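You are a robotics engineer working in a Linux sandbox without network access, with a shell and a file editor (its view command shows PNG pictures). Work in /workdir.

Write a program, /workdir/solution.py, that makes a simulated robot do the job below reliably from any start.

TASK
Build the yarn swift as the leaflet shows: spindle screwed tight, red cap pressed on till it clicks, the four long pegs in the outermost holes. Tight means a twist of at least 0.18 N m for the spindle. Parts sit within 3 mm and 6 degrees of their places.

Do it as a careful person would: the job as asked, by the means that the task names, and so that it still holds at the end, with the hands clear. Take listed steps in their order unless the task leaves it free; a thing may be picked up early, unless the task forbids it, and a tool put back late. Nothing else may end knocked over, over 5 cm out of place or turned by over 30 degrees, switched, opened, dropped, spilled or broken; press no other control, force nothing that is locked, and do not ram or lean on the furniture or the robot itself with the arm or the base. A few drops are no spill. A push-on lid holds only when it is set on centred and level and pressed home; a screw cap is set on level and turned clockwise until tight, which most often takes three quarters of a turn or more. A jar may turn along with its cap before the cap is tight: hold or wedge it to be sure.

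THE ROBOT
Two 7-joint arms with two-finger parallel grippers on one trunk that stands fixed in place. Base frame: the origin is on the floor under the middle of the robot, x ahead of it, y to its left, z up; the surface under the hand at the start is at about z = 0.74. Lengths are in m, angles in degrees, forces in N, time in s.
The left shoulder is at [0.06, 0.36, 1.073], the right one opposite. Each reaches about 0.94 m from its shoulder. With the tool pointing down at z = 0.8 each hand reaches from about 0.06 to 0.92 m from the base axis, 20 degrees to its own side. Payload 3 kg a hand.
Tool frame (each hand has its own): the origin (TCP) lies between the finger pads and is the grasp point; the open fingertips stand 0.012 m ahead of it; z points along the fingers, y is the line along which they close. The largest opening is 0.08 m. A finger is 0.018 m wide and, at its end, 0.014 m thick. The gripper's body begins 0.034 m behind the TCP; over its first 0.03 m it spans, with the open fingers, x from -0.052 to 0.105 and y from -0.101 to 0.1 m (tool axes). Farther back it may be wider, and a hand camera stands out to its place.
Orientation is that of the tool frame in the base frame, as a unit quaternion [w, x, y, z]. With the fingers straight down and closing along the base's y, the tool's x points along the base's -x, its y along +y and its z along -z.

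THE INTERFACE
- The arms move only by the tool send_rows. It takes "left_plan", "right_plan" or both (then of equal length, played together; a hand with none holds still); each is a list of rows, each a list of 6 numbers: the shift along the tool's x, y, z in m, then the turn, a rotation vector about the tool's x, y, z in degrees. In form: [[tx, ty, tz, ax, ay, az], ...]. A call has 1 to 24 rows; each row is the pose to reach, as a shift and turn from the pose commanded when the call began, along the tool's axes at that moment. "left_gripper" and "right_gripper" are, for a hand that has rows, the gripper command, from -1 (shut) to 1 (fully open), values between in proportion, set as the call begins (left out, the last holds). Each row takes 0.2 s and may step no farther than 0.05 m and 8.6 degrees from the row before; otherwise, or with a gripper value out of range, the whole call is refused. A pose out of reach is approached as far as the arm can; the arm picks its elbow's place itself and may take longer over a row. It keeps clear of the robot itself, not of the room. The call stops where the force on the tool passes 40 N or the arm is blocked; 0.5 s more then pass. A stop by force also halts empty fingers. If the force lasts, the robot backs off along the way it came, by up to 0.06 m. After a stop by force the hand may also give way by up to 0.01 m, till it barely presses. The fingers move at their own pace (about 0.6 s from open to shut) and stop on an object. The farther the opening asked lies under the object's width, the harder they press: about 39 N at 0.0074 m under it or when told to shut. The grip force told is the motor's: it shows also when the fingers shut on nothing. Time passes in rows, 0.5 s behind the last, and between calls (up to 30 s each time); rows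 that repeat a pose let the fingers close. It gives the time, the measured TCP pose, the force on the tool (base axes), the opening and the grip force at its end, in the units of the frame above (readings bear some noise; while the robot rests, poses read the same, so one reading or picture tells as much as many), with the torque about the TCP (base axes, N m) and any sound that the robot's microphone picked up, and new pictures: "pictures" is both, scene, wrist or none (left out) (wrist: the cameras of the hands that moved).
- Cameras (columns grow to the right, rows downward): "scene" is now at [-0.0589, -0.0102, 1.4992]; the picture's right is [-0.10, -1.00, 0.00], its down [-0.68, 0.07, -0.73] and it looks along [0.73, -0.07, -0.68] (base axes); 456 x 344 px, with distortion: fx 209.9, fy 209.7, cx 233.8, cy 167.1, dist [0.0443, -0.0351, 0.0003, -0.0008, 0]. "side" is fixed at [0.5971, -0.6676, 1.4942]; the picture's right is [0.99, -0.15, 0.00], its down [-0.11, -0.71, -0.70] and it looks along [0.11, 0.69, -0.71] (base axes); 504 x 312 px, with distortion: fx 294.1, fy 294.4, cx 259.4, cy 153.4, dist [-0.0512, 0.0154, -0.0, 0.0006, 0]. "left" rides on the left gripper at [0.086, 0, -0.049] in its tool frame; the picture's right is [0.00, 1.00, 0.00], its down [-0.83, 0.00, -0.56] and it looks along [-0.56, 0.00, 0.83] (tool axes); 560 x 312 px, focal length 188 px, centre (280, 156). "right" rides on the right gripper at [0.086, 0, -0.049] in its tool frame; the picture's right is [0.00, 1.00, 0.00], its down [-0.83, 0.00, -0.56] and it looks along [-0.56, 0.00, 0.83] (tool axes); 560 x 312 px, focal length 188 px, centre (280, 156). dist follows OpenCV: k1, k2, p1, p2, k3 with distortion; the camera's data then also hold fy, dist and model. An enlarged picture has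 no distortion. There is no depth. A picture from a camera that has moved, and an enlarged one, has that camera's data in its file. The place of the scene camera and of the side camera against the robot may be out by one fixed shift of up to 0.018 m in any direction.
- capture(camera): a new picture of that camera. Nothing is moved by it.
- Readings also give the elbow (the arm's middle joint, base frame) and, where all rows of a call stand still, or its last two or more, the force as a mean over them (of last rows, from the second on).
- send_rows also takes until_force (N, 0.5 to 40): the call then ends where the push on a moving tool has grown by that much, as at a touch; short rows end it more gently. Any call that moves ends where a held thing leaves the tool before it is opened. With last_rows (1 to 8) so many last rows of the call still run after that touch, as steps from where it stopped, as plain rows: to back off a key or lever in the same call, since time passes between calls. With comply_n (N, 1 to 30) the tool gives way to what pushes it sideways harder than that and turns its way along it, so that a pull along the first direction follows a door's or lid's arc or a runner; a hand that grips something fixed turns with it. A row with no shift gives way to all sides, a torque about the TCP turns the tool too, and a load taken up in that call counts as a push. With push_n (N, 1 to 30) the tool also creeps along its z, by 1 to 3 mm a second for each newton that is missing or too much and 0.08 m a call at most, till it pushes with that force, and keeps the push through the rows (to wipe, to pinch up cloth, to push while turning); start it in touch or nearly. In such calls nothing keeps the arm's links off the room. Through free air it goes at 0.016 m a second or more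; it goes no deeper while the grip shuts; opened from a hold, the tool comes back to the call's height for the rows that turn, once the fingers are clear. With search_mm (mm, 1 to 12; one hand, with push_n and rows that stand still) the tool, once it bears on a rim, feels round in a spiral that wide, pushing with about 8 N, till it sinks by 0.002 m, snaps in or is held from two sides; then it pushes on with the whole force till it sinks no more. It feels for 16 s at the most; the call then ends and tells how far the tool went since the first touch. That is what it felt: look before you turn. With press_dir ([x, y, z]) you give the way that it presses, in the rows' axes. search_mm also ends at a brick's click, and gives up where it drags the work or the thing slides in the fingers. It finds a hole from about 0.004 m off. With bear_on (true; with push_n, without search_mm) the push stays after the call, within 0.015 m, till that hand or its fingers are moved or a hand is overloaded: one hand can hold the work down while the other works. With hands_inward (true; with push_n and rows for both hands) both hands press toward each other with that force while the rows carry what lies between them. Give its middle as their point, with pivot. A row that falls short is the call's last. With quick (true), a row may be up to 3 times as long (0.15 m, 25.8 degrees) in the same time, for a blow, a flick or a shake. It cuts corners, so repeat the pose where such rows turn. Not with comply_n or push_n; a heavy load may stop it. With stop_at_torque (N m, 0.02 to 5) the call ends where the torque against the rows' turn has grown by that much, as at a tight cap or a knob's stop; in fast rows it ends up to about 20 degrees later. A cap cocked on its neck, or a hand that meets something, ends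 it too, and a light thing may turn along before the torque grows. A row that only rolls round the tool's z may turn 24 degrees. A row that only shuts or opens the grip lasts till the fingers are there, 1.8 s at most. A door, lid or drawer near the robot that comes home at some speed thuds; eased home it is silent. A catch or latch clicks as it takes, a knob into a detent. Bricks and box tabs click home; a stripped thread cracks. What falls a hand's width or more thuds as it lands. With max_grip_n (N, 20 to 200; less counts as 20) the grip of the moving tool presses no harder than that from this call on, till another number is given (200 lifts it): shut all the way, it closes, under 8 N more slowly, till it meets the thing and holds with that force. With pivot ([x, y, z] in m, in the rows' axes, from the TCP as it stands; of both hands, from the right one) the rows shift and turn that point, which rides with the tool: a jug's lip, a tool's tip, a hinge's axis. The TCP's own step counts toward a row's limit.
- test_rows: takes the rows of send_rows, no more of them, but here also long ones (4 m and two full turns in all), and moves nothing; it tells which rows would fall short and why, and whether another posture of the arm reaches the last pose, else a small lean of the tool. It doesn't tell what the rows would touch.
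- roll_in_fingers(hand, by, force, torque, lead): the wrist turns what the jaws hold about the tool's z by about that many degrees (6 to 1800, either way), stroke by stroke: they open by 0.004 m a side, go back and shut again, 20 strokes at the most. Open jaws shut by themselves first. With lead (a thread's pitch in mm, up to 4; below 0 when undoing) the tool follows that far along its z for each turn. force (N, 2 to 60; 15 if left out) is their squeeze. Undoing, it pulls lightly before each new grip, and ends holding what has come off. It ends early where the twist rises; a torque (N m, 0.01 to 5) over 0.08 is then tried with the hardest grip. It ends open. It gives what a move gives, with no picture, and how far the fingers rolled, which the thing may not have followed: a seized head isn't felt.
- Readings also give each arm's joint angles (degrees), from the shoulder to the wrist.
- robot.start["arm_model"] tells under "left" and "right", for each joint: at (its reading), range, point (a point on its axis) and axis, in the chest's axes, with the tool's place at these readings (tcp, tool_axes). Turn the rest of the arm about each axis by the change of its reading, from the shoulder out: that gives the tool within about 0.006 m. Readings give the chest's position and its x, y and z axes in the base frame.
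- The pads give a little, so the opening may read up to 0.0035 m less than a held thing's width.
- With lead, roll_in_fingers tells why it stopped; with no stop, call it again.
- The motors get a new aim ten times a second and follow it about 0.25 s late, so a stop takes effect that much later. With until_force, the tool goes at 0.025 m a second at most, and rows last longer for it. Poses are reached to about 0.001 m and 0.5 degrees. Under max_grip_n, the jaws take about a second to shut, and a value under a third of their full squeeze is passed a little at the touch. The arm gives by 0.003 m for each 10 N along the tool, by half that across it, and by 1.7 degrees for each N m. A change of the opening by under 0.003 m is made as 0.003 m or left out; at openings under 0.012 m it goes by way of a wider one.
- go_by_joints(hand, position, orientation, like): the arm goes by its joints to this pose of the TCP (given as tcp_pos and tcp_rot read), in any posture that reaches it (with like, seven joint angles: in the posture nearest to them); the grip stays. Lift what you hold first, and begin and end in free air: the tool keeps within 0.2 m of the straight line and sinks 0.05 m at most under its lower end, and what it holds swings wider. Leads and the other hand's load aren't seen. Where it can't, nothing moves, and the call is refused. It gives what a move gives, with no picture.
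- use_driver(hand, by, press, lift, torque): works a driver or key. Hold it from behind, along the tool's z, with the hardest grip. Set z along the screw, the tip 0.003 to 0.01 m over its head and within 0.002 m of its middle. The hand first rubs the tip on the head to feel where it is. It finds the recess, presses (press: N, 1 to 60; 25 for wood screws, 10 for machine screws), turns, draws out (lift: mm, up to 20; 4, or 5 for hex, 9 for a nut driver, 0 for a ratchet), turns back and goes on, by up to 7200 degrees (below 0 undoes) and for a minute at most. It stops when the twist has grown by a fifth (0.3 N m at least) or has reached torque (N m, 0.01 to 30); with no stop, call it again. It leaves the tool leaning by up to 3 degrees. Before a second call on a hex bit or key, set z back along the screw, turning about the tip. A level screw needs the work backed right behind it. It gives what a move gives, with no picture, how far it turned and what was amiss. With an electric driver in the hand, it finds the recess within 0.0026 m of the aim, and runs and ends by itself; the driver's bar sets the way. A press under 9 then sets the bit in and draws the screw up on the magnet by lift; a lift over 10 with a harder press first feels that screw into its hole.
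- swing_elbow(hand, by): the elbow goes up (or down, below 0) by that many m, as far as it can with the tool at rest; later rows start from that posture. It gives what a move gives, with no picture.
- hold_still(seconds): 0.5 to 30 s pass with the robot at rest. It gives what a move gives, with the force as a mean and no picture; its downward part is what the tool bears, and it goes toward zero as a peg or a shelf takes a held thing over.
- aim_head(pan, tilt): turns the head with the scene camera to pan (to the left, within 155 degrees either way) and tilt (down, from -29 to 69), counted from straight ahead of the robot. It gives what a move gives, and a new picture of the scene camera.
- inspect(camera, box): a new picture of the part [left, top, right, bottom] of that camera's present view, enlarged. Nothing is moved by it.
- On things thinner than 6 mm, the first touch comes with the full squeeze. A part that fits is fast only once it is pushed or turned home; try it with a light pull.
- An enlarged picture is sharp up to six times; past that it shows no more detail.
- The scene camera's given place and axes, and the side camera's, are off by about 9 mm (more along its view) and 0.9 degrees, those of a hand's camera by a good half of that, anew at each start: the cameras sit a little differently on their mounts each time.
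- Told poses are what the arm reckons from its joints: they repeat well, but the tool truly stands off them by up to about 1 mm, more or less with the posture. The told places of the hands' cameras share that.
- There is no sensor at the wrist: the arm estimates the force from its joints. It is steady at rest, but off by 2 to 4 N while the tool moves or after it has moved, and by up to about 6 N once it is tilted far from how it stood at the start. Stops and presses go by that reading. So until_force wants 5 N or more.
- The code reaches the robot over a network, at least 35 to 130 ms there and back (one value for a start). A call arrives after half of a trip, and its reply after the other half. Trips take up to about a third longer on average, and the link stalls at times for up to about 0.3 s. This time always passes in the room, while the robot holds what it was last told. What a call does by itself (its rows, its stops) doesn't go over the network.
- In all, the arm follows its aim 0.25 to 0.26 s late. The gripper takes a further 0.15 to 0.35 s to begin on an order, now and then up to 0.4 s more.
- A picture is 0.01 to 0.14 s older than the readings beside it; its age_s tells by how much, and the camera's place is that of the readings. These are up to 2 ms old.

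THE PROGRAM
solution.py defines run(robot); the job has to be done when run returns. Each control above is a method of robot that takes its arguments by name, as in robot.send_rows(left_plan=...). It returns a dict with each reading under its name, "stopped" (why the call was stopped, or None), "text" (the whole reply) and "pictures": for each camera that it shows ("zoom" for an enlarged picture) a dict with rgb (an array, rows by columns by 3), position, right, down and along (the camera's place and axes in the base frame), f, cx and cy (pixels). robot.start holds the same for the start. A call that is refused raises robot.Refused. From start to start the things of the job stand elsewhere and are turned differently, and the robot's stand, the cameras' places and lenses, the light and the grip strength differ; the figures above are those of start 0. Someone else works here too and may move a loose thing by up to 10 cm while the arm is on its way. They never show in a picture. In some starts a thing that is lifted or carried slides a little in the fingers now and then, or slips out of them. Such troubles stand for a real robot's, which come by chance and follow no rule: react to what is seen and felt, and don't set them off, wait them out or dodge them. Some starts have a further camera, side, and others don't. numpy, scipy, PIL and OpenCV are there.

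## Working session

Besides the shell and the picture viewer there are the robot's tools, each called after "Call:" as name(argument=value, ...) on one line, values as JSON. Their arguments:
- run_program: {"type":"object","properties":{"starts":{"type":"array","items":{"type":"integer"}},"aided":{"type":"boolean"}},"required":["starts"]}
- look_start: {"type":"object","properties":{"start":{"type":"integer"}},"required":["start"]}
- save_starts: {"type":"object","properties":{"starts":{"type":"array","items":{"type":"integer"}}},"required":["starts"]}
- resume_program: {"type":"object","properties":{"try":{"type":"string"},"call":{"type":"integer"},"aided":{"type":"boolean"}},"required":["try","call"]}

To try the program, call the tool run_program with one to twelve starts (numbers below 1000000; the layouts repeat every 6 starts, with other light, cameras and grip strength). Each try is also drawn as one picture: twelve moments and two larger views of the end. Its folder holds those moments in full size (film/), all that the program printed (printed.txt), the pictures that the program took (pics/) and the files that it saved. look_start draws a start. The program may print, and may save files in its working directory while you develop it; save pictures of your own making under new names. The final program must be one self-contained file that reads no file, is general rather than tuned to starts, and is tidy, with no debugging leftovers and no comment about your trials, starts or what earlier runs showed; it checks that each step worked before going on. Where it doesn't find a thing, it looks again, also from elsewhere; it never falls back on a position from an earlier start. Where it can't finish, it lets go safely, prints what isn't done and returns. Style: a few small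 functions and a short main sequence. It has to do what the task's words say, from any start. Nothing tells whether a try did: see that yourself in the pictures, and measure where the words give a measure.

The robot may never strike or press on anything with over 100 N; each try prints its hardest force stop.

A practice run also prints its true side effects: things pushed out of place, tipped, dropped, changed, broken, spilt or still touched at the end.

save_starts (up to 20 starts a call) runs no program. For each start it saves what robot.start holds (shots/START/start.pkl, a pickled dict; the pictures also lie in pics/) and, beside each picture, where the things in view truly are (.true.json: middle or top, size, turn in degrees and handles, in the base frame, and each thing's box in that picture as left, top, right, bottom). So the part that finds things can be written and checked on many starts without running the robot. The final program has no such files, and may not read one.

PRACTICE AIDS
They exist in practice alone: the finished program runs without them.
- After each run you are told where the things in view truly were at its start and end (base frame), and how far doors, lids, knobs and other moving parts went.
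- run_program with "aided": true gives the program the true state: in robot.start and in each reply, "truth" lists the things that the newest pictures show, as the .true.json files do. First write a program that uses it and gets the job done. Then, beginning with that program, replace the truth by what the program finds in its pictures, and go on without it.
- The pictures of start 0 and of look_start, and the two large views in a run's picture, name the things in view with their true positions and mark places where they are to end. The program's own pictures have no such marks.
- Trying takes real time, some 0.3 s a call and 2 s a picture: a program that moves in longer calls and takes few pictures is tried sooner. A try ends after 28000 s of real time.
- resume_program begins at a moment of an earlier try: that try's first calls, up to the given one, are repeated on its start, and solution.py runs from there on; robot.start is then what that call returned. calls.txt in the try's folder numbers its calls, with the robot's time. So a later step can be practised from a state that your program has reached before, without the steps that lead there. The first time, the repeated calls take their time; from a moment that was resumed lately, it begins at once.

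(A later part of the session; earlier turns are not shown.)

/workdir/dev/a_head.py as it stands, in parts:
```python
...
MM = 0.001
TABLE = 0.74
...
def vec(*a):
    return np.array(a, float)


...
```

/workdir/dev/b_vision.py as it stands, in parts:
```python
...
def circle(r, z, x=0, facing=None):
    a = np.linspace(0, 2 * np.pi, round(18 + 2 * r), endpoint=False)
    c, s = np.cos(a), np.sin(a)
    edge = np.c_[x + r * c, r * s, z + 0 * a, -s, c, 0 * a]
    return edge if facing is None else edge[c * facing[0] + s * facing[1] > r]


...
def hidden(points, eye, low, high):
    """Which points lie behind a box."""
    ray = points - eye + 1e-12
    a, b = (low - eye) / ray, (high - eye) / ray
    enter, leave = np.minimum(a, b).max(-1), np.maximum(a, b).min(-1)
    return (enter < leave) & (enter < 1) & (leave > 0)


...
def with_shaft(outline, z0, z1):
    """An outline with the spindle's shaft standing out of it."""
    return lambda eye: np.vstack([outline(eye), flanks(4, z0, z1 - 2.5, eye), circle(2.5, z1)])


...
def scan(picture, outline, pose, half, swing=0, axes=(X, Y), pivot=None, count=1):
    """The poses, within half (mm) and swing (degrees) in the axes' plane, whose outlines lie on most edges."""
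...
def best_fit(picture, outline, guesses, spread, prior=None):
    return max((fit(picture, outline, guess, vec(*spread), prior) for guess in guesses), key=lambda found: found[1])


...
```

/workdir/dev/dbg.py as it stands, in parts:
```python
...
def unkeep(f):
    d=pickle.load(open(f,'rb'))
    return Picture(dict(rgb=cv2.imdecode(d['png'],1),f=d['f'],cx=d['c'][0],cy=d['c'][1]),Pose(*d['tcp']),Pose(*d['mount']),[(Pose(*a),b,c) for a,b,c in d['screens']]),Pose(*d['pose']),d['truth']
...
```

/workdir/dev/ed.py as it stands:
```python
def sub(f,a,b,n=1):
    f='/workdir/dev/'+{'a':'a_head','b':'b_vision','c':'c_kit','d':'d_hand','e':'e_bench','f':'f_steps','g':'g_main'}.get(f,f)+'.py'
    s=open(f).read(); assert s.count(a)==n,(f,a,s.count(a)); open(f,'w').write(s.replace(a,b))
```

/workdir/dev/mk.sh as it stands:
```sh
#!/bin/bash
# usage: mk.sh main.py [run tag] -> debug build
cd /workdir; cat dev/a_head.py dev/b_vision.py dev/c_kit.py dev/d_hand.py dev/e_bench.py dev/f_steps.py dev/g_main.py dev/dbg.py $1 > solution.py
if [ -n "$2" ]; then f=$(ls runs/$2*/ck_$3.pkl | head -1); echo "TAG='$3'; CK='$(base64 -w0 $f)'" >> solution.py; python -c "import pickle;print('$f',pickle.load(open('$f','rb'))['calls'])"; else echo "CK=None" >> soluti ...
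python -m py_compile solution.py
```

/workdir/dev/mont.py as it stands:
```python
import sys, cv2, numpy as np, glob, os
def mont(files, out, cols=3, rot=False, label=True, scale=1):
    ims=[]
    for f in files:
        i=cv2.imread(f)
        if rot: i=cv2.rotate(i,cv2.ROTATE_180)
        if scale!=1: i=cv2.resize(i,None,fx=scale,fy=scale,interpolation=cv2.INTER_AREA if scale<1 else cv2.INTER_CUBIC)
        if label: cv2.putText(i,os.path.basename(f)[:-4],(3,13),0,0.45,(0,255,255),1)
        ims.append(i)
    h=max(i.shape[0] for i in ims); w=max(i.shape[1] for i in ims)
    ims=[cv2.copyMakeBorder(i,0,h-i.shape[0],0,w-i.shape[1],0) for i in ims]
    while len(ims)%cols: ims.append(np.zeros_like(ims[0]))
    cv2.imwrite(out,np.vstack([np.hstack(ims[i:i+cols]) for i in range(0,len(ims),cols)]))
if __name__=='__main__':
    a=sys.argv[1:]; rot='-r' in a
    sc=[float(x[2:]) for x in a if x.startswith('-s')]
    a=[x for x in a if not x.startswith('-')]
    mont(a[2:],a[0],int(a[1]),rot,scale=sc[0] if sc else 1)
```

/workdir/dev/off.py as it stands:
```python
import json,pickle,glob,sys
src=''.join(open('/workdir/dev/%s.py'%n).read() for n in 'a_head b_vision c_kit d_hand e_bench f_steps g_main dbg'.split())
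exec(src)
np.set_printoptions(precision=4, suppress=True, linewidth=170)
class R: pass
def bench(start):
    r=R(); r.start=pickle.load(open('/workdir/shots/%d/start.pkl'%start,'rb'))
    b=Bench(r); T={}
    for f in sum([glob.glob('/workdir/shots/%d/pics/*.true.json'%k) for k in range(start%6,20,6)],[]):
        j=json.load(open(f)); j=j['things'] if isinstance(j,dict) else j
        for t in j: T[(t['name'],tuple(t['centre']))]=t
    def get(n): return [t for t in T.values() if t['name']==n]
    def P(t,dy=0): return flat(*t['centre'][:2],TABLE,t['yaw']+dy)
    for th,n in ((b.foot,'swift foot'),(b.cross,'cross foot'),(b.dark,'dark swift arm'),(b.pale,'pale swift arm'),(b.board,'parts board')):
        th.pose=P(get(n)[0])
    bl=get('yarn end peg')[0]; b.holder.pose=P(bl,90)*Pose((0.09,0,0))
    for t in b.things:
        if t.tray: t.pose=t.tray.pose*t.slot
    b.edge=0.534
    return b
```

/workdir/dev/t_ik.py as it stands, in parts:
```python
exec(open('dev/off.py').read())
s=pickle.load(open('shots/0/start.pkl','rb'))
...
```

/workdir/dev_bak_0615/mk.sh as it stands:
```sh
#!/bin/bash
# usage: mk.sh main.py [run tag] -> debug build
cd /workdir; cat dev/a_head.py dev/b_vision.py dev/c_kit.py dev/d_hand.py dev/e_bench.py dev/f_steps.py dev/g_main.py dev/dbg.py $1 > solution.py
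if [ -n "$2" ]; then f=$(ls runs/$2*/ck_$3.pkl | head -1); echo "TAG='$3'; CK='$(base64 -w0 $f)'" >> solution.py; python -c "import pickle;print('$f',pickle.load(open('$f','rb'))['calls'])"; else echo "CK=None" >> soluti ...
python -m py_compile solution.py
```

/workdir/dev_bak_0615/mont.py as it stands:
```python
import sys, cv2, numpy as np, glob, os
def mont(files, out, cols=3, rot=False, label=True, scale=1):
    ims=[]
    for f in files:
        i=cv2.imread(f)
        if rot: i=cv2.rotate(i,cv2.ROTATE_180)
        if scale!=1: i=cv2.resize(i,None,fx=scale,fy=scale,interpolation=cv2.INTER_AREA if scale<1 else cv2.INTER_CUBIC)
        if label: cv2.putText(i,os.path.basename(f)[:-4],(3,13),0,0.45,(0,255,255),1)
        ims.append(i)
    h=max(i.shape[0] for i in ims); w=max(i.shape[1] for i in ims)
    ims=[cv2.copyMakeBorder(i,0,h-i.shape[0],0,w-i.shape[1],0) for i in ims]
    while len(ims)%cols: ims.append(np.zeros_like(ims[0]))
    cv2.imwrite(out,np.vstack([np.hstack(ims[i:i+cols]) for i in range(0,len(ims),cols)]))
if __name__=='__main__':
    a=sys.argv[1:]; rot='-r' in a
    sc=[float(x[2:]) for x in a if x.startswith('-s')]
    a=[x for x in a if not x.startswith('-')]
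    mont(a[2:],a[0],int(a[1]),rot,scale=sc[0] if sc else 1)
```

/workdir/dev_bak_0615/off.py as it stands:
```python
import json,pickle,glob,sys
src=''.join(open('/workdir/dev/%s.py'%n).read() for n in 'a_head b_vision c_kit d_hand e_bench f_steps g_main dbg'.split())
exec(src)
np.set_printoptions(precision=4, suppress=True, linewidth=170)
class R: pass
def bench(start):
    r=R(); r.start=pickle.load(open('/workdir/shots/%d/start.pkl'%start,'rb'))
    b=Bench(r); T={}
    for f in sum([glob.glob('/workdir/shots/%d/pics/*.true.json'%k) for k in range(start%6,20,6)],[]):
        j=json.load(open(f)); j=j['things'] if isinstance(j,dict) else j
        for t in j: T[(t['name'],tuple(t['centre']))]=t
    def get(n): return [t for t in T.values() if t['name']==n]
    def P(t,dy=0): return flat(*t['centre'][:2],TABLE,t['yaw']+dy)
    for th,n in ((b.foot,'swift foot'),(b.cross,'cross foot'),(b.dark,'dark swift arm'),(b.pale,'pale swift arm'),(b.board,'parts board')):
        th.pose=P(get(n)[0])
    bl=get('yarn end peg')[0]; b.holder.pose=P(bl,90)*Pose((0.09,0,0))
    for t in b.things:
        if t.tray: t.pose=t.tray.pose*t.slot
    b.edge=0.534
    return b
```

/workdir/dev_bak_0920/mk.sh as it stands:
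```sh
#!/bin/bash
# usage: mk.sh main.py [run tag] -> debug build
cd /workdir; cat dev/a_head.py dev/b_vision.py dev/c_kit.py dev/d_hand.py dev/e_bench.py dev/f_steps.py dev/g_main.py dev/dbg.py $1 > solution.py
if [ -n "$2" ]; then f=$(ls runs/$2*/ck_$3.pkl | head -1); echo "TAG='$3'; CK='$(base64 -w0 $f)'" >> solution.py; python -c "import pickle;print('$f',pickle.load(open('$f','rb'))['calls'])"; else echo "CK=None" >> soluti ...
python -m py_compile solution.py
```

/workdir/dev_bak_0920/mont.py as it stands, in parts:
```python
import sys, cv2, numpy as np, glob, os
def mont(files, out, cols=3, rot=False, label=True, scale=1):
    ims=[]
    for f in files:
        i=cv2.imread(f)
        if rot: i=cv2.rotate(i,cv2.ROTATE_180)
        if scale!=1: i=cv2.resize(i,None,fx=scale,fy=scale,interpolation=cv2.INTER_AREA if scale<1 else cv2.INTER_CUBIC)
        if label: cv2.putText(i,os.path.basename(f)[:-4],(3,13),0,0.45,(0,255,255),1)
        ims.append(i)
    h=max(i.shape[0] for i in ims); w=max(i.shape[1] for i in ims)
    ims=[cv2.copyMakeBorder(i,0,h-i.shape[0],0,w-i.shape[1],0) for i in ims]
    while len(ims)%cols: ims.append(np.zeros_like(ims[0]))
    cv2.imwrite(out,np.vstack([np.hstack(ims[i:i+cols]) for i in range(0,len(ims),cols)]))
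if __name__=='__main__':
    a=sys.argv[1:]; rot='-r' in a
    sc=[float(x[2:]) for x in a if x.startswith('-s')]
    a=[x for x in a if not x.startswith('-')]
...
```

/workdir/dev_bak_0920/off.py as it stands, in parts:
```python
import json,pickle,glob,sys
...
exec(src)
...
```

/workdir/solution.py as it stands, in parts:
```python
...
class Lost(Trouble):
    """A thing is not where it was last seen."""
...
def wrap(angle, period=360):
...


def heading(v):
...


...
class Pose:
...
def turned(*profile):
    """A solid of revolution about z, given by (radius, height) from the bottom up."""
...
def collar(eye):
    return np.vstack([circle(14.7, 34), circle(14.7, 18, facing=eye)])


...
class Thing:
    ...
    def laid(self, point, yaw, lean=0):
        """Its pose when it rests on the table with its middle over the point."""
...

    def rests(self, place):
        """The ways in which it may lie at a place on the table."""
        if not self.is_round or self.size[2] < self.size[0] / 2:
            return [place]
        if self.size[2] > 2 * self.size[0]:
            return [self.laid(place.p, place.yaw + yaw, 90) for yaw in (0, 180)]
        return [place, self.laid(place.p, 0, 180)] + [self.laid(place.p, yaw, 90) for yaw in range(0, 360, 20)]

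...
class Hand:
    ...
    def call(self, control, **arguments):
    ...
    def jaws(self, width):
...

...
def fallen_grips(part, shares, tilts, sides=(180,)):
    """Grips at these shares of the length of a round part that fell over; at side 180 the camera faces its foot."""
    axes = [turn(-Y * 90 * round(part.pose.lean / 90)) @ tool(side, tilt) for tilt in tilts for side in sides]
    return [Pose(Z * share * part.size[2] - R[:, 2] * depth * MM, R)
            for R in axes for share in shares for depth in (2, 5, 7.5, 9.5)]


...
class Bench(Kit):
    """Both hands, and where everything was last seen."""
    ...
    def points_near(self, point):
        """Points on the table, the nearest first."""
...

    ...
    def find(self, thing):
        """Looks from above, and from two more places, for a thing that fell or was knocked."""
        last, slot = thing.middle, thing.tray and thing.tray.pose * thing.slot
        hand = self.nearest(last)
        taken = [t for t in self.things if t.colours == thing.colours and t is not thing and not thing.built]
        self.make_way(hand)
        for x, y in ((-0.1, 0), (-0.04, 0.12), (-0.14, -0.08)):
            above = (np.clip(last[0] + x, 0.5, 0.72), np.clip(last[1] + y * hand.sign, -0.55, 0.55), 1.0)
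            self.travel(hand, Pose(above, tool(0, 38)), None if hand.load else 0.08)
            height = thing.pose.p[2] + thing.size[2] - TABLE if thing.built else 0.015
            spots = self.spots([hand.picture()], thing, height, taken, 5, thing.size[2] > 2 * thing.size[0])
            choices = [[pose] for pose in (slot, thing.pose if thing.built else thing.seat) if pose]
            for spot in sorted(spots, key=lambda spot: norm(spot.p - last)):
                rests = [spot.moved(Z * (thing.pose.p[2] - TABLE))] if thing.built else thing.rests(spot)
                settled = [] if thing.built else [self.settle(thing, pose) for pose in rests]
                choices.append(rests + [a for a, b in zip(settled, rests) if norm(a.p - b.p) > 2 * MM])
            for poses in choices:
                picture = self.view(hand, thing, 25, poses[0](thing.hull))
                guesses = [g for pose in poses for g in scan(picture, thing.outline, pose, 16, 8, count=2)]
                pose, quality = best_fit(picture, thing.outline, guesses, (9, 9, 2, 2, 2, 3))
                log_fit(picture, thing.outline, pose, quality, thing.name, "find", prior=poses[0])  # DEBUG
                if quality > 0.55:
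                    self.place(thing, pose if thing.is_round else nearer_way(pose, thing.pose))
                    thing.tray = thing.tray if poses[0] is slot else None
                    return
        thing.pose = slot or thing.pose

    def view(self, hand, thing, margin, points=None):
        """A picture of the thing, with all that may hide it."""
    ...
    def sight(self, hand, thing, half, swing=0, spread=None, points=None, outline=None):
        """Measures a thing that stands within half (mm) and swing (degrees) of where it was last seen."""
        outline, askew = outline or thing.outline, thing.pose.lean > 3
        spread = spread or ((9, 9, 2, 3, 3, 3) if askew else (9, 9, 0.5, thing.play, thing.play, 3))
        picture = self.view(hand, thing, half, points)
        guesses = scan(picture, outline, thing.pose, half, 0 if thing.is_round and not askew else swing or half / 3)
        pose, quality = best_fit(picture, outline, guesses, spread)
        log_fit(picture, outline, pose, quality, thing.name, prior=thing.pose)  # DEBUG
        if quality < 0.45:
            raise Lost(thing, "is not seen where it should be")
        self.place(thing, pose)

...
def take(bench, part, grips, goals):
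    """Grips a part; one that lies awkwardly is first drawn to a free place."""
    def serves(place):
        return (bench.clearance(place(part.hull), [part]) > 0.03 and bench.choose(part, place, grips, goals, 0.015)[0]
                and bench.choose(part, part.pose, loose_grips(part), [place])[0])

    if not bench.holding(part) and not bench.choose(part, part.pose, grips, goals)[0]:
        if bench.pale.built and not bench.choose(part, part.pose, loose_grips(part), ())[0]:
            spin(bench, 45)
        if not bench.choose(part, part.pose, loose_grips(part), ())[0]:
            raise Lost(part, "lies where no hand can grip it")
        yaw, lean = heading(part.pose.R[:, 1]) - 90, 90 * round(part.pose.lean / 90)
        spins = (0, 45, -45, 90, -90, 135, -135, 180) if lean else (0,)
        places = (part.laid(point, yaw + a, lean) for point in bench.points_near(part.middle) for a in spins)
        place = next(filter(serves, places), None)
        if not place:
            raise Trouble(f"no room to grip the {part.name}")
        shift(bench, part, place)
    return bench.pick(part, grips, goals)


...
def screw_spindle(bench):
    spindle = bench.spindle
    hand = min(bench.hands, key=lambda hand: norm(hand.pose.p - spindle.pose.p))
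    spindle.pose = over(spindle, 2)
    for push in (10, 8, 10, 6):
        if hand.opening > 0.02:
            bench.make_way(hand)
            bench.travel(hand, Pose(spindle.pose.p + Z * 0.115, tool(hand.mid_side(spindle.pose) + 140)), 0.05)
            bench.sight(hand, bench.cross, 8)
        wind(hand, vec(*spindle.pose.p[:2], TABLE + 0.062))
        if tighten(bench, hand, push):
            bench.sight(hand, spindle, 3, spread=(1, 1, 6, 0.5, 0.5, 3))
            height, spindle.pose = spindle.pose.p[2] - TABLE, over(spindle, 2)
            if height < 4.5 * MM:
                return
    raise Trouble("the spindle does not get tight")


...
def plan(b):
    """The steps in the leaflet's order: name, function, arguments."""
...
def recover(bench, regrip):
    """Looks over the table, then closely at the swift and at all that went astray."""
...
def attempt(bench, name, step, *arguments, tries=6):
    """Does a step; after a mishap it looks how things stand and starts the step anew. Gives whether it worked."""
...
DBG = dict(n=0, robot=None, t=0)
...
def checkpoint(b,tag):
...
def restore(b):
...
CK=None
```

View /workdir/pics/a.png

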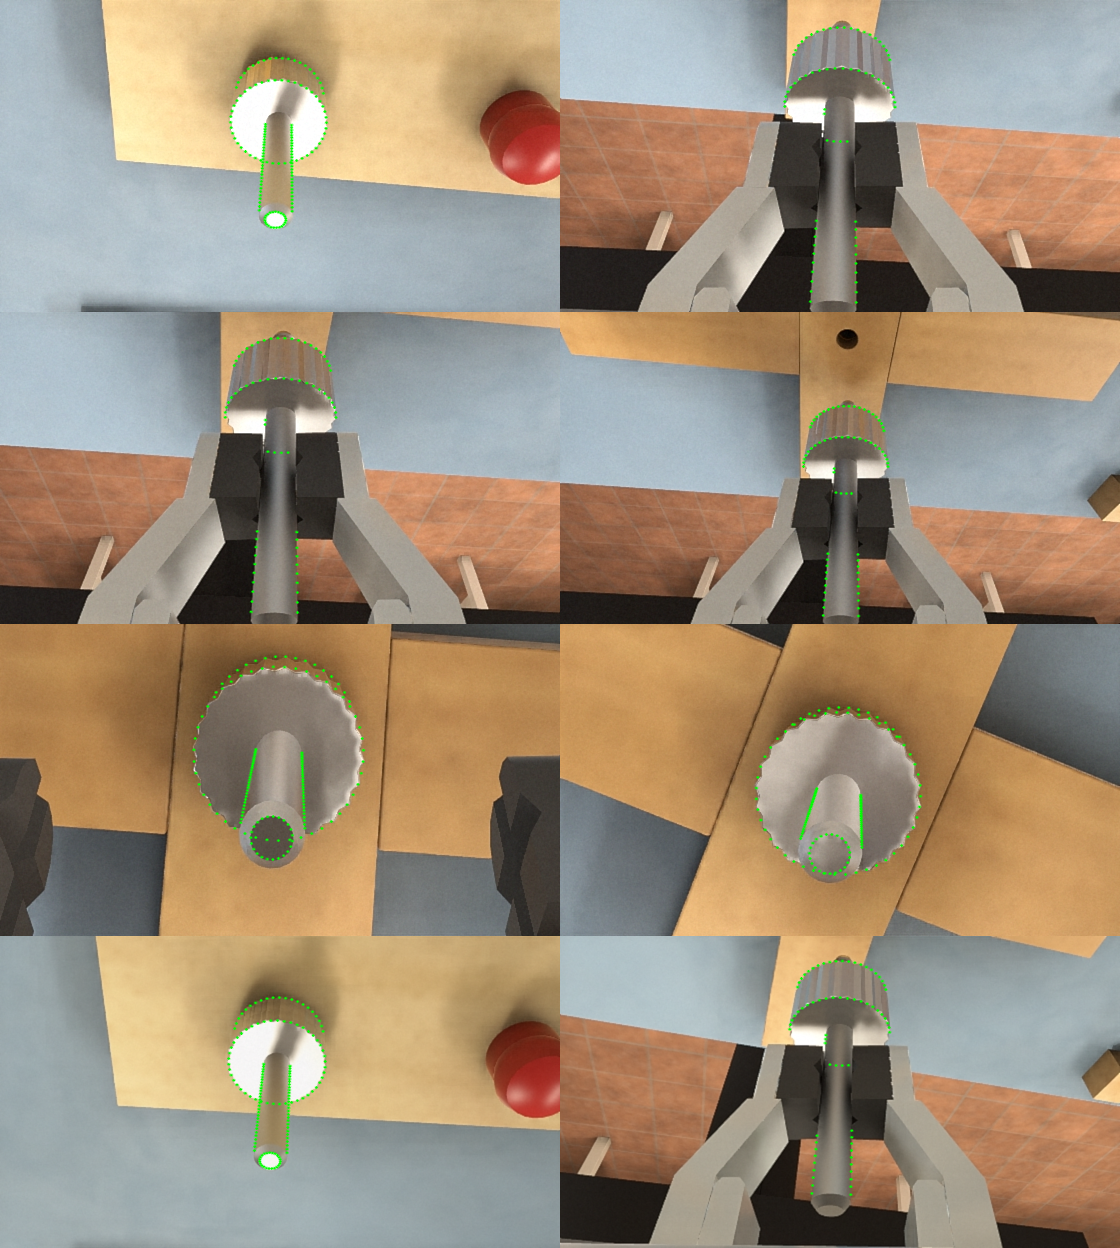

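```bash
cd /workdir && cat > dev/t_b.py <<'E'
exec(open('dev/off.py').read())
b=bench(0)
fs=[]
for r in ('050_start6','050_start7'):
    for l in open('runs/%s/printed.txt'%r):
        w=l.split()
        if w[:1]==['fit'] and 'spindle' in l[:25]: fs.append(('runs/%s/fit%03d.pkl'%(r,int(w[1])),w[w.index('bot')+1]))
for f,held in fs:
    pic,pose,tr=unkeep(f); out=[]
    for r,r2 in ((14.3,14.7),(14.4,14.9),(14.5,14.7),(14.5,14.9),(14.6,14.7),(14.7,14.7)):
        def col(eye):
            top=circle(r,34); top=top[~hidden(top[:,:3],eye,vec(-3.7,-3.7,34.1),vec(3.7,3.7,79))]
            return np.vstack([top,circle(r2,18,facing=eye)])
        o=with_shaft(col,34,79.5)
        p,q=best_fit(pic,o,scan(pic,o,pose,6),(3,3,3,1,1,3)); out.append('%.2f z%.1f'%(q,(p.p[2]-TABLE)/MM))
    print(f[9:],held,*out,sep=' | ')
E
python dev/t_b.py
```

```text
start6/fit042.pkl | 0.746 | 0.83 z6.4 | 0.81 z5.8 | 0.86 z5.3 | 0.75 z5.3 | 0.82 z4.9 | 0.81 z4.4
start6/fit043.pkl | 0.791 | 0.69 z51.7 | 0.81 z51.5 | 0.73 z51.9 | 0.85 z51.5 | 0.76 z52.3 | 0.90 z52.5
start6/fit044.pkl | 0.769 | 0.68 z29.3 | 0.83 z29.2 | 0.72 z29.8 | 0.83 z29.3 | 0.73 z29.9 | 0.84 z29.9
start6/fit045.pkl | 0.769 | 0.84 z29.6 | 0.84 z29.4 | 0.87 z29.7 | 0.86 z29.5 | 0.88 z30.0 | 0.85 z30.0
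start6/fit049.pkl | 0.742 | 0.73 z3.2 | 0.74 z2.7 | 0.74 z2.9 | 0.70 z2.1 | 0.72 z2.8 | 0.75 z2.3
start6/fit053.pkl | 0.742 | 0.71 z2.9 | 0.70 z2.2 | 0.72 z2.4 | 0.58 z2.4 | 0.70 z2.0 | 0.63 z2.0
start7/fit021.pkl | 0.746 | 0.85 z6.2 | 0.78 z5.6 | 0.86 z5.5 | 0.74 z5.3 | 0.85 z5.1 | 0.79 z4.5
start7/fit022.pkl | 0.790 | 0.74 z49.8 | 0.79 z49.6 | 0.79 z49.6 | 0.81 z49.6 | 0.79 z49.8 | 0.82 z50.4
start7/fit023.pkl | 0.770 | 0.72 z29.4 | 0.67 z29.0 | 0.78 z29.7 | 0.79 z29.4 | 0.83 z29.8 | 0.87 z29.8
start7/fit027.pkl | 0.742 | 0.72 z4.2 | 0.75 z3.1 | 0.69 z2.4 | 0.75 z2.2 | 0.67 z1.8 | 0.59 z1.2
start7/fit031.pkl | 0.742 | 0.73 z4.2 | 0.70 z3.7 | 0.70 z4.0 | 0.64 z3.9 | 0.69 z3.5 | 0.69 z2.8
```

```bash
cd /workdir && python - <<'E'
exec(open('/workdir/dev/ed.py').read())
sub('b','''    return np.vstack([circle(14.7, 34), circle(14.7, 18, facing=eye)])
''','''    top = circle(14.55, 34)
    top = top[~hidden(top[:, :3], eye, vec(-3.7, -3.7, 34.1), vec(3.7, 3.7, 79))]
    return np.vstack([top, circle(14.8, 18, facing=eye)])
''')
sub('f','if height < 4.5 * MM:','if height < 5 * MM:')
E
cat > dev/m5.py <<'E'
TAGS='p1 p2 foot cross spindle tight spacer bearing dark pale washer cap peg0 peg1 peg2 peg3 blue cap2 finish'.split()
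_travel=Bench.travel
def dropping(self,hand,goal,width=None):
    if hand.load and DROP and hand.load.name==DROP[0][0]:
        name,f,dz=DROP.pop(0)
        mid=Pose(hand.pose.p+(goal.p-hand.pose.p)*(f,f,0)+Z*dz,hand.pose.R)
        _travel(self,hand,mid); part,hand.load=hand.load,None
        hand.jaws(part.size[1]+0.012); hand.call('hold_still',seconds=2)
        raise Lost(part,'test drop')
    return _travel(self,hand,goal,width)
Bench.travel=dropping
def run(robot):
    DBG['keep']=1
    b=Bench(robot); steps=list(zip(TAGS,plan(b)))
    if CK:
        restore(b); steps=steps[TAGS.index(TAG)+1:] if TAG in TAGS else steps
    for tag,step in steps:
        if tag not in ONLY or (CK and TAG not in TAGS and tag!='x' and TAGS.index(tag)<TAGS.index(ONLY[0])): continue
        if TAG not in TAGS and tag==ONLY[0]: b.helper=None; recover(b,False)
        if not attempt(b,*step,tries=3):
            print('FAILED',tag); break
        checkpoint(b,tag)
    else: print('ALL DONE')
    print(' '*1300+'.')
E
dev/mk.sh dev/m5.py 050_start7 cap; echo "ONLY=['peg0']; DROP=[('skein peg 1',0.3,0.02)]" >> solution.py
```

```text
runs/050_start7/ck_cap.pkl 456
```

Call:
resume_program(try="050_start7", call=456, aided=true)

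```text
start 7: the program ran to its end; ended at 973 s after 111 calls; force stops 0; side effects: none; picture: runs/051_start7/film.png
truly, at the start (base frame, m): swift foot middle [0.769, -0.037, 0.75], turned -95.0 degrees; cross foot middle [0.809, 0.166, 0.75], turned -3.0 degrees; spacer ring middle [0.865, -0.287, 0.777], turned -89.0 degrees; bearing washer middle [0.866, -0.352, 0.774], turned -89.0 degrees; top washer middle [0.867, -0.407, 0.774], turned -89.0 degrees; dark swift arm middle [0.681, -0.121, 0.748], turned -96.0 degrees; pale swift arm middle [0.571, -0.049, 0.748], turned -89.0 degrees; skein peg middle [0.721, 0.277, 0.798], turned -61.0 degrees; skein peg middle [0.76, 0.299, 0.798], turned -61.0 degrees; skein peg middle [0.8, 0.321, 0.798], turned -61.0 degrees; skein peg middle [0.839, 0.343, 0.798], turned -61.0 degrees; yarn end peg middle [0.682, 0.255, 0.773], turned -61.0 degrees; spindle middle [0.795, -0.303, 0.786], turned -89.0 degrees; spindle cap middle [0.797, -0.383, 0.776], turned -89.0 degrees; peg holder middle [0.76, 0.299, 0.75], turned -61.0 degrees
truly, at the end (base frame, m): swift foot middle [0.687, -0.014, 0.75], turned -105.0 degrees; cross foot middle [0.687, -0.014, 0.75], turned -15.0 degrees; spacer ring middle [0.687, -0.014, 0.781], turned -91.0 degrees; bearing washer middle [0.687, -0.014, 0.788], turned -90.0 degrees; top washer middle [0.687, -0.014, 0.809], turned -68.0 degrees; dark swift arm middle [0.687, -0.014, 0.799], turned -45.0 degrees; pale swift arm middle [0.687, -0.014, 0.799], turned 44.0 degrees; skein peg middle [0.624, 0.32, 0.747], turned -51.0 degrees; skein peg middle [0.76, 0.299, 0.798], turned -61.0 degrees; skein peg middle [0.8, 0.321, 0.798], turned -61.0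 degrees; skein peg middle [0.839, 0.343, 0.798], turned -61.0 degrees; yarn end peg middle [0.682, 0.255, 0.773], turned -61.0 degrees; spindle middle [0.687, -0.014, 0.782], turned -105.0 degrees; spindle cap middle [0.687, -0.014, 0.825], turned -87.0 degrees; peg holder middle [0.76, 0.299, 0.75], turned -61.0 degrees; parts board middle [0.831, -0.342, 0.758], turned -89.0 degrees
 skein peg 1 q=0.92 (0.6661 0.3519 0.7520 yaw -132.65 lean 89.37) true [0.625, 0.32] bot 0.741 yaw -54.0 tilt 89
  fit 14 skein peg 1 q=0.68 (0.6635 0.3525 0.7488 yaw 38.26 lean 91.30) true [0.623, 0.32] bot 0.737 yaw -52.0 tilt 90
  fit 15 skein peg 1 q=0.95 (0.6633 0.3529 0.7478 yaw 38.26 lean 91.18) true [0.623, 0.32] bot 0.737 yaw -52.0 tilt 90
skein peg 1: no way to grip the skein peg 1
CHECKPOINT trouble536 536
  fit 16 parts board q=0.99 (0.8326 -0.3430 0.7402 yaw -88.83 lean 0.17)  ['0.99']
  fit 17 peg holder q=0.74 (0.7611 0.3001 0.7400 yaw 29.14 lean 0.03) true [0.76, 0.299] bot 0.740 yaw -61.0 tilt 0 ['0.74']
  fit 18 dark arm q=0.96 (0.6875 -0.0144 0.7909 yaw 135.13 lean 3.06) true [0.687, -0.014] bot 0.791 yaw -45.0 tilt 0 find
  fit 19 skein peg 1 q=0.63 (0.6634 0.3524 0.7481 yaw 38.26 lean 91.04) true [0.623, 0.32] bot 0.737 yaw -52.0 tilt 90
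  fit 20 held skein peg 1 q=0.92 (0.6644 0.3523 0.7509 yaw -128.62 lean 88.96) true [0.624, 0.32] bot 0.740 yaw -53.0 tilt 89
  fit 21 skein peg 1 q=0.80 (0.6649 0.3528 0.7472 yaw 38.56 lean 90.36) true [0.624, 0.32] bot 0.737 yaw -51.0 tilt 90
skein peg 1: no way to grip the skein peg 1
CHECKPOINT trouble567 567
FAILED peg0
                                                                                                                                                                                                                                                                                                                                                                                                                                                                                                                                                                                                                                                                                                                                                                                                                                                                                                                                                                                                                                                                                                                                                                                                                                                                                                                                                    .
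```

```bash
cd /workdir && grep -vE "^[ .]*$" runs/051_start7/printed.txt | cut -c1-170 | head -22; python dev/mont.py pics/a.png 2 runs/051_start7/fit0{09,10,11,13,14,15}.jpg
```

```text
  fit 1 dark arm q=0.91 (0.6864 -0.0133 0.7906 yaw 119.95 lean 0.26) true [0.687, -0.014] bot 0.791 yaw -60.0 tilt 0
  fit 2 dark arm q=0.95 (0.6864 -0.0135 0.7905 yaw 90.12 lean 0.06) true [0.687, -0.014] bot 0.791 yaw -90.0 tilt 0
  fit 3 hole in the dark arm q=0.80 (0.6861 -0.2238 0.7906 yaw 90.10 lean 0.79) 
  fit 4 skein peg 1 q=0.92 (0.7213 0.2771 0.7459 yaw 29.02 lean 0.11) true [0.721, 0.277] bot 0.746 yaw -61.0 tilt 0
skein peg 1: the skein peg 1 test drop
CHECKPOINT trouble485 485
  fit 5 parts board q=0.99 (0.8315 -0.3425 0.7400 yaw -88.82 lean 0.03) true [0.831, -0.342] bot 0.740 yaw -89.0 tilt 0 ['0.99']
  fit 6 peg holder q=0.82 (0.7609 0.3007 0.7400 yaw 29.16 lean 0.01) true [0.76, 0.299] bot 0.740 yaw -61.0 tilt 0 ['0.82']
  fit 7 dark arm q=0.78 (0.6875 -0.0155 0.7910 yaw 89.88 lean 0.92) true [0.687, -0.014] bot 0.791 yaw -90.0 tilt 0 find
  fit 8 skein peg 1 q=0.07 (0.7204 0.2650 0.7465 yaw 24.89 lean 1.10) true [0.76, 0.299] bot 0.746 yaw -61.0 tilt 0 find
  fit 9 skein peg 1 q=0.83 (0.7176 0.2347 0.7481 yaw 128.22 lean 90.78) true [0.75, 0.193] bot 0.737 yaw 38.0 tilt 90 find
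  fit 10 dark arm q=0.84 (0.6872 -0.0145 0.7905 yaw 89.92 lean 0.93) true [0.687, -0.014] bot 0.791 yaw -90.0 tilt 0
  fit 11 dark arm q=0.77 (0.6873 -0.0141 0.7905 yaw 135.16 lean 0.01) true [0.687, -0.014] bot 0.791 yaw -45.0 tilt 0
  fit 12 skein peg 1 q=0.68 (0.7173 0.2337 0.7486 yaw 128.36 lean 90.87) true [0.75, 0.193] bot 0.737 yaw 38.0 tilt 90
  fit 13 held skein peg 1 q=0.92 (0.6661 0.3519 0.7520 yaw -132.65 lean 89.37) true [0.625, 0.32] bot 0.741 yaw -54.0 tilt 89
  fit 14 skein peg 1 q=0.68 (0.6635 0.3525 0.7488 yaw 38.26 lean 91.30) true [0.623, 0.32] bot 0.737 yaw -52.0 tilt 90
  fit 15 skein peg 1 q=0.95 (0.6633 0.3529 0.7478 yaw 38.26 lean 91.18) true [0.623, 0.32] bot 0.737 yaw -52.0 tilt 90
skein peg 1: no way to grip the skein peg 1
CHECKPOINT trouble536 536
  fit 16 parts board q=0.99 (0.8326 -0.3430 0.7402 yaw -88.83 lean 0.17)  ['0.99']
  fit 17 peg holder q=0.74 (0.7611 0.3001 0.7400 yaw 29.14 lean 0.03) true [0.76, 0.299] bot 0.740 yaw -61.0 tilt 0 ['0.74']
  fit 18 dark arm q=0.96 (0.6875 -0.0144 0.7909 yaw 135.13 lean 3.06) true [0.687, -0.014] bot 0.791 yaw -45.0 tilt 0 find
```

View /workdir/pics/a.png

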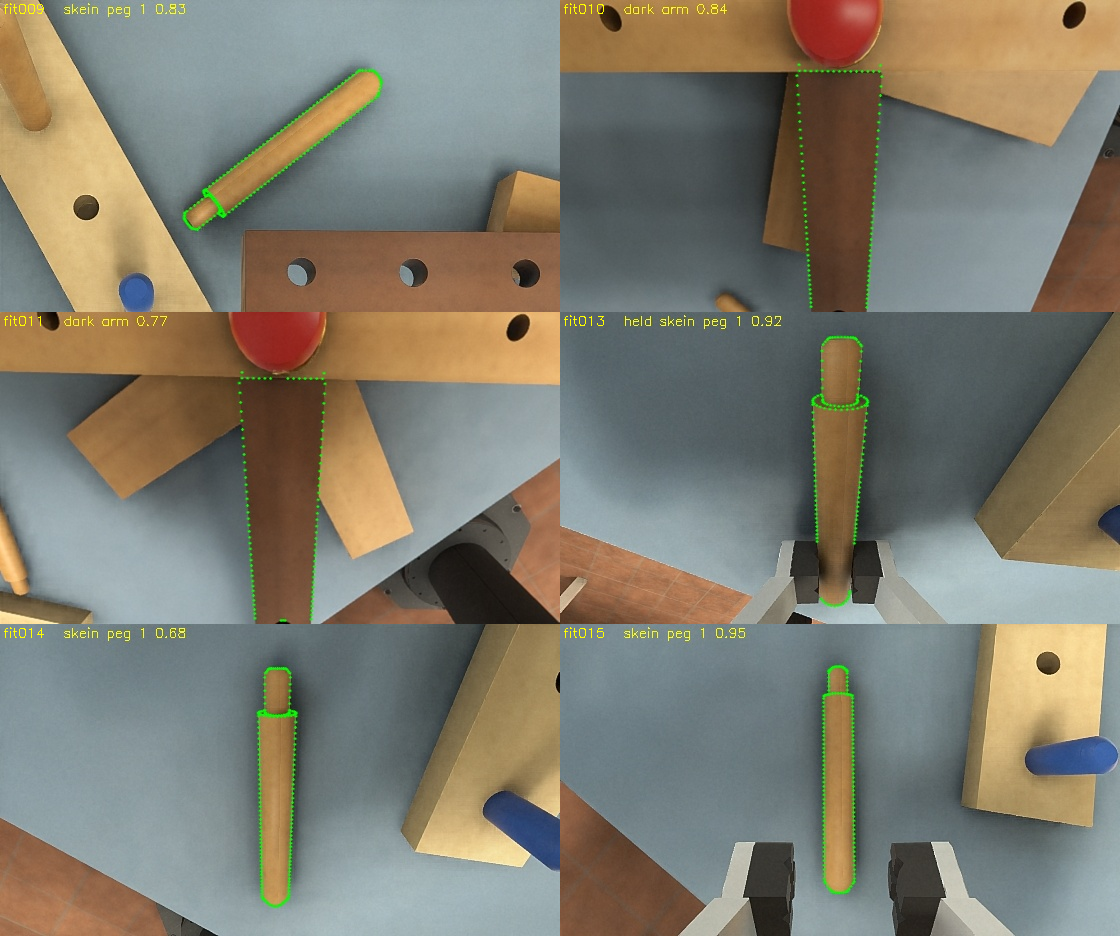

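```bash
cd /workdir && python - <<'E'
exec(open('/workdir/dev/ed.py').read())
sub('c','''    def rests(self, place):''','''    def levelled(self, pose, point=None, spin=0):
        """The pose set level on the table: where it is, or at another point and turned."""
        point = vec(*pose(Z * self.size[2] / 2)[:2], TABLE) if point is None else point
        return self.laid(point, heading(pose.R[:, 1]) - 90 + spin, 90 * round(pose.lean / 90))

    def rests(self, place):''')
sub('f','''        yaw, lean = heading(part.pose.R[:, 1]) - 90, 90 * round(part.pose.lean / 90)
        spins = (0, 45, -45, 90, -90, 135, -135, 180) if lean else (0,)
        places = (part.laid(point, yaw + a, lean) for point in bench.points_near(part.middle) for a in spins)
''','''        spins = (0, 45, -45, 90, -90, 135, -135, 180) if part.pose.lean > 45 else (0,)
        places = (part.levelled(part.pose, point, a) for point in bench.points_near(part.middle) for a in spins)
''')
sub('e','for depth in (2, 5, 7.5, 9.5)]','for depth in (2, 5, 7.5, 9.5, 10.5)]')
sub('e','''                pose, quality = best_fit(picture, thing.outline, guesses, (9, 9, 2, 2, 2, 3))
''','''                lean = 0.3 if thing.built else 2
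                pose, quality = best_fit(picture, thing.outline, guesses, (9, 9, lean, lean, lean, 3))
''')
sub('e','''                if quality > 0.55:
                    self.place''','''                if quality > 0.55:
                    level = thing.levelled(pose)
                    if not thing.built and np.abs(level(thing.hull) - pose(thing.hull)).max() < 3.5 * MM:
                        pose = level
                    self.place''')
sub('e','''        outline, askew = outline or thing.outline, thing.pose.lean > 3
        spread = spread or ((9, 9, 2, 3, 3, 3) if askew else (9, 9, 0.5, thing.play, thing.play, 3))
        picture = self.view(hand, thing, half, points)
        guesses = scan(picture, outline, thing.pose, half, 0 if thing.is_round and not askew else swing or half / 3)
''','''        outline, upright = outline or thing.outline, thing.pose.lean < 3
        play = 3 if abs(wrap(thing.pose.lean, 90)) > 3 else thing.play if upright else 0.2
        spread = spread or (9, 9, 2 if play == 3 else 0.5, play, play, 3)
        picture = self.view(hand, thing, half, points)
        guesses = scan(picture, outline, thing.pose, half, 0 if thing.is_round and upright else swing or half / 3)
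''')
E
dev/mk.sh dev/m5.py 051_start7 trouble536; echo "ONLY=['peg0']; DROP=[]" >> solution.py; tail -3 runs/051_start7/calls.txt
```

```text
runs/051_start7/ck_trouble536.pkl 536
565 971.4 s send_rows
566 973.0 s send_rows
567 973.0 s inspect
```

Call:
resume_program(try="051_start7", call=536, aided=true)

```text
start 7: the program ran to its end; ended at 1191 s after 164 calls; force stops 0; side effects: none; picture: runs/052_start7/film.png
truly, at the start (base frame, m): swift foot middle [0.769, -0.037, 0.75], turned -95.0 degrees; cross foot middle [0.809, 0.166, 0.75], turned -3.0 degrees; spacer ring middle [0.865, -0.287, 0.777], turned -89.0 degrees; bearing washer middle [0.866, -0.352, 0.774], turned -89.0 degrees; top washer middle [0.867, -0.407, 0.774], turned -89.0 degrees; dark swift arm middle [0.681, -0.121, 0.748], turned -96.0 degrees; pale swift arm middle [0.571, -0.049, 0.748], turned -89.0 degrees; skein peg middle [0.721, 0.277, 0.798], turned -61.0 degrees; skein peg middle [0.76, 0.299, 0.798], turned -61.0 degrees; skein peg middle [0.8, 0.321, 0.798], turned -61.0 degrees; skein peg middle [0.839, 0.343, 0.798], turned -61.0 degrees; yarn end peg middle [0.682, 0.255, 0.773], turned -61.0 degrees; spindle middle [0.795, -0.303, 0.786], turned -89.0 degrees; spindle cap middle [0.797, -0.383, 0.776], turned -89.0 degrees; peg holder middle [0.76, 0.299, 0.75], turned -61.0 degrees
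truly, at the end (base frame, m): swift foot middle [0.687, -0.014, 0.75], turned -105.0 degrees; cross foot middle [0.687, -0.014, 0.75], turned -15.0 degrees; top washer middle [0.687, -0.015, 0.809], turned -22.0 degrees; dark swift arm middle [0.687, -0.015, 0.799], turned 0.0 degrees; pale swift arm middle [0.687, -0.015, 0.799], turned 90.0 degrees; skein peg middle [0.687, 0.194, 0.845], turned -170.0 degrees; skein peg middle [0.76, 0.299, 0.798], turned -61.0 degrees; skein peg middle [0.8, 0.321, 0.798], turned -61.0 degrees; skein peg middle [0.839, 0.343, 0.798], turned -61.0 degrees; yarn end peg middle [0.682, 0.255, 0.773], turned -61.0 degrees; spindle middle [0.687, -0.014, 0.782], turned -105.0 degrees; spindle cap middle [0.687, -0.014, 0.825], turned -87.0 degrees; parts board middle [0.831, -0.342, 0.758], turned -89.0 degrees; peg holder middle [0.76, 0.299, 0.75], turned -61.0 degrees; leaflet middle [1.076, 0.067, 0.873], turned -89.0 degrees
6 yaw 28.73 lean 90.09) true [0.624, 0.321] bot 0.739 yaw 119.0 tilt 90
  fit 18 held skein peg 1 q=0.97 (0.6697 0.3459 0.7769 yaw 28.58 lean 90.52) true [0.624, 0.321] bot 0.769 yaw 118.0 tilt 90
  fit 19 held skein peg 1 q=0.83 (0.6223 0.3205 0.7685 yaw -48.36 lean 4.96) true [0.625, 0.317] bot 0.768 yaw -129.0 tilt 5
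  fit 20 dark arm q=0.93 (0.6877 -0.0138 0.7906 yaw 135.31 lean 1.36) true [0.687, -0.014] bot 0.791 yaw -45.0 tilt 0
  fit 21 dark arm q=0.95 (0.6874 -0.0140 0.7905 yaw -179.74 lean 0.05) true [0.687, -0.014] bot 0.791 yaw 0.0 tilt 0
  fit 22 hole in the pale arm q=0.83 (0.6840 -0.2240 0.7911 yaw -90.44 lean 0.89) 
  fit 23 held skein peg 1 q=0.83 (0.6887 0.1681 0.8380 yaw -89.75 lean 0.14) true [0.689, 0.168] bot 0.838 yaw -170.0 tilt 0
  fit 24 held skein peg 1 q=0.84 (0.6886 0.1671 0.8172 yaw -90.22 lean 0.40) true [0.688, 0.168] bot 0.818 yaw -171.0 tilt 0
  fit 25 hole in the pale arm q=0.98 (0.6895 0.1952 0.7909 yaw -90.99 lean 0.36) 
   push 20:0 17:2 14:2 12:2 10:4 9:7 7:8 5:8 2:7 -0:6 -2:8 -2:12 -3:16 -4:19
  fit 26 skein peg 1 q=0.79 (0.6863 0.1930 0.7930 yaw -90.00 lean 0.29) true [0.687, 0.194] bot 0.793 yaw -170.0 tilt 2
CHECKPOINT peg0 700
ALL DONE
                                                                                                                                                                                                                                                                                                                                                                                                                                                                                                                                                                                                                                                                                                                                                                                                                                                                                                                                                                                                                                                                                                                                                                                                                                                                                                                                                    .
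```

```bash
cd /workdir && grep -vE "^[ .]*$" runs/052_start7/printed.txt | cut -c1-190 | head -40
```

```text
  fit 1 parts board q=0.62 (0.8331 -0.3432 0.7402 yaw -88.74 lean 0.15)  ['0.62']
  fit 2 peg holder q=0.81 (0.7606 0.2994 0.7400 yaw 29.03 lean 0.03) true [0.76, 0.299] bot 0.740 yaw -61.0 tilt 0 ['0.81']
  fit 3 dark arm q=0.88 (0.6873 -0.0149 0.7905 yaw 135.24 lean 0.54) true [0.687, -0.014] bot 0.791 yaw -45.0 tilt 0 find
  fit 4 skein peg 1 q=0.00 (0.6715 0.3471 0.7478 yaw 43.41 lean 91.18) true [0.76, 0.299] bot 0.746 yaw -61.0 tilt 0
skein peg 1: the skein peg 1 is not seen where it should be
CHECKPOINT trouble555 555
  fit 5 parts board q=0.74 (0.8328 -0.3429 0.7402 yaw -88.83 lean 0.11) true [0.831, -0.342] bot 0.740 yaw -89.0 tilt 0 ['0.74']
  fit 6 peg holder q=0.87 (0.7612 0.2997 0.7400 yaw 29.02 lean 0.02) true [0.76, 0.299] bot 0.740 yaw -61.0 tilt 0 ['0.87']
  fit 7 dark arm q=0.87 (0.6876 -0.0146 0.7906 yaw 135.09 lean 0.98) true [0.687, -0.014] bot 0.791 yaw -45.0 tilt 0 find
  fit 8 skein peg 1 q=0.96 (0.7243 0.2406 0.7480 yaw 118.50 lean 90.73) true [0.75, 0.194] bot 0.739 yaw -151.0 tilt 90 find
  fit 9 skein peg 1 q=0.81 (0.7250 0.2396 0.7470 yaw 118.31 lean 90.09) true [0.75, 0.194] bot 0.739 yaw -151.0 tilt 90
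  fit 10 held skein peg 1 q=0.84 (0.6697 0.3445 0.7538 yaw 23.09 lean 90.44) true [0.624, 0.32] bot 0.744 yaw 119.0 tilt 90
  fit 11 skein peg 1 q=0.81 (0.6695 0.3454 0.7469 yaw 28.52 lean 90.08) true [0.624, 0.321] bot 0.739 yaw 119.0 tilt 90
  fit 12 skein peg 1 q=0.97 (0.6697 0.3457 0.7470 yaw 28.70 lean 90.10) true [0.624, 0.321] bot 0.739 yaw 119.0 tilt 90
skein peg 1: the skein peg 1 cannot be reached: the hand meets something
CHECKPOINT trouble595 595
  fit 13 parts board q=0.99 (0.8310 -0.3427 0.7399 yaw -88.80 lean 0.02) true [0.831, -0.342] bot 0.740 yaw -89.0 tilt 0 ['0.99']
  fit 14 peg holder q=0.84 (0.7601 0.2997 0.7400 yaw 28.99 lean 0.00) true [0.76, 0.299] bot 0.740 yaw -61.0 tilt 0 ['0.84']
  fit 15 dark arm q=0.88 (0.6874 -0.0154 0.7907 yaw 135.07 lean 1.35) true [0.687, -0.014] bot 0.791 yaw -45.0 tilt 0 find
  fit 16 skein peg 1 q=0.98 (0.6703 0.3466 0.7463 yaw 28.74 lean 91.33) true [0.624, 0.321] bot 0.739 yaw 119.0 tilt 90 find
  fit 17 skein peg 1 q=0.97 (0.6691 0.3460 0.7466 yaw 28.73 lean 90.09) true [0.624, 0.321] bot 0.739 yaw 119.0 tilt 90
  fit 18 held skein peg 1 q=0.97 (0.6697 0.3459 0.7769 yaw 28.58 lean 90.52) true [0.624, 0.321] bot 0.769 yaw 118.0 tilt 90
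  fit 19 held skein peg 1 q=0.83 (0.6223 0.3205 0.7685 yaw -48.36 lean 4.96) true [0.625, 0.317] bot 0.768 yaw -129.0 tilt 5
  fit 20 dark arm q=0.93 (0.6877 -0.0138 0.7906 yaw 135.31 lean 1.36) true [0.687, -0.014] bot 0.791 yaw -45.0 tilt 0
  fit 21 dark arm q=0.95 (0.6874 -0.0140 0.7905 yaw -179.74 lean 0.05) true [0.687, -0.014] bot 0.791 yaw 0.0 tilt 0
  fit 22 hole in the pale arm q=0.83 (0.6840 -0.2240 0.7911 yaw -90.44 lean 0.89) 
  fit 23 held skein peg 1 q=0.83 (0.6887 0.1681 0.8380 yaw -89.75 lean 0.14) true [0.689, 0.168] bot 0.838 yaw -170.0 tilt 0
  fit 24 held skein peg 1 q=0.84 (0.6886 0.1671 0.8172 yaw -90.22 lean 0.40) true [0.688, 0.168] bot 0.818 yaw -171.0 tilt 0
  fit 25 hole in the pale arm q=0.98 (0.6895 0.1952 0.7909 yaw -90.99 lean 0.36) 
   push 20:0 17:2 14:2 12:2 10:4 9:7 7:8 5:8 2:7 -0:6 -2:8 -2:12 -3:16 -4:19
  fit 26 skein peg 1 q=0.79 (0.6863 0.1930 0.7930 yaw -90.00 lean 0.29) true [0.687, 0.194] bot 0.793 yaw -170.0 tilt 2
CHECKPOINT peg0 700
ALL DONE
```

```bash
cd /workdir && awk '$1>=588 && $1<=596 || $1>=612 && $1<=632' runs/052_start7/joints.txt | cut -c1-120; ls runs/052_start7 | grep -v fit
```

```text
589 l [-30.6, 26.1, 37.2, 133.6, -112.0, 35.4, -48.4] [0.5965 0.3052 0.8302] 29
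591 l [-29.5, 34.1, 35.9, 131.2, -118.9, 39.6, -43.8] [0.5952 0.3055 0.7835] 29
592 l [-27.9, 38.8, 34.2, 129.3, -123.0, 42.0, -40.8] [0.596  0.3051 0.7555] 29
593 l [-27.9, 38.8, 34.2, 129.3, -123.1, 42.0, -40.7] [0.596  0.3051 0.7555] 29
594 l [-28.0, 38.8, 34.2, 129.2, -123.1, 41.2, -41.3] [0.5961 0.305  0.7555] 28
595 l [-29.0, 34.2, 35.0, 130.9, -119.8, 38.7, -43.2] [0.5959 0.3062 0.7812] 28
596 r [-3.3, -7.7, 3.6, 149.1, 1.9, 0.4, -181.1] [ 0.6006 -0.36    1.04  ] -0
614 l [-74.7, -23.4, 81.8, 146.5, -20.1, 5.7, -119.0] [0.5967 0.3064 0.999 ] 29
615 l [-110.2, -46.1, 120.5, 143.6, -18.1, -17.6, -103.7] [0.5964 0.3068 0.8296] 29
617 l [-113.3, -53.9, 125.3, 140.8, -16.2, -21.6, -99.9] [0.5955 0.3053 0.7846] 29
618 l [-114.7, -58.8, 127.9, 138.5, -15.0, -23.0, -97.8] [0.5949 0.3051 0.7551] 29
619 l [-114.7, -58.9, 127.9, 138.5, -15.0, -23.0, -97.8] [0.5949 0.305  0.7551] 29
620 l [-112.9, -53.9, 124.8, 140.8, -17.5, -21.0, -99.0] [0.5948 0.3057 0.7849] 29
622 l [-135.7, -29.6, 141.3, 125.2, 34.4, 36.9, -123.9] [0.6054 0.315  0.8334] 75
623 l [-137.2, -33.6, 132.8, 131.4, 112.2, 58.4, -139.0] [0.618  0.3269 0.8329] 131
624 l [-137.6, -35.0, 133.3, 131.1, 113.2, 59.1, -139.6] [0.6179 0.327  0.8247] 131
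625 l [-137.7, -35.3, 133.3, 130.9, 113.6, 59.6, -139.8] [0.619  0.3269 0.8245] 131
626 l [-116.1, -49.9, 118.8, 119.3, 61.1, 50.3, -83.4] [0.6235 0.3204 0.8261] 131
627 l [-116.0, -50.0, 118.7, 119.4, 60.9, 50.4, -83.2] [0.623  0.3204 0.8261] 131
628 l [-115.7, -50.0, 118.5, 119.6, 60.7, 50.4, -83.0] [0.6216 0.3204 0.826 ] 131
629 l [-113.2, -47.7, 114.8, 120.3, 57.4, 52.7, -81.4] [0.6212 0.3206 0.855 ] 131
631 l [-92.1, -15.4, 74.6, 137.4, 19.8, 48.7, -166.2] [0.5203 0.5001 0.9804] 45
632 l [-13.8, -4.1, -3.1, 138.0, -0.5, 46.2, -151.3] [0.5205 0.5004 0.9803] 45
calls.txt
ck_peg0.pkl
ck_trouble555.pkl
ck_trouble595.pkl
film
film.png
joints.txt
pics
printed.txt
solution.py
```

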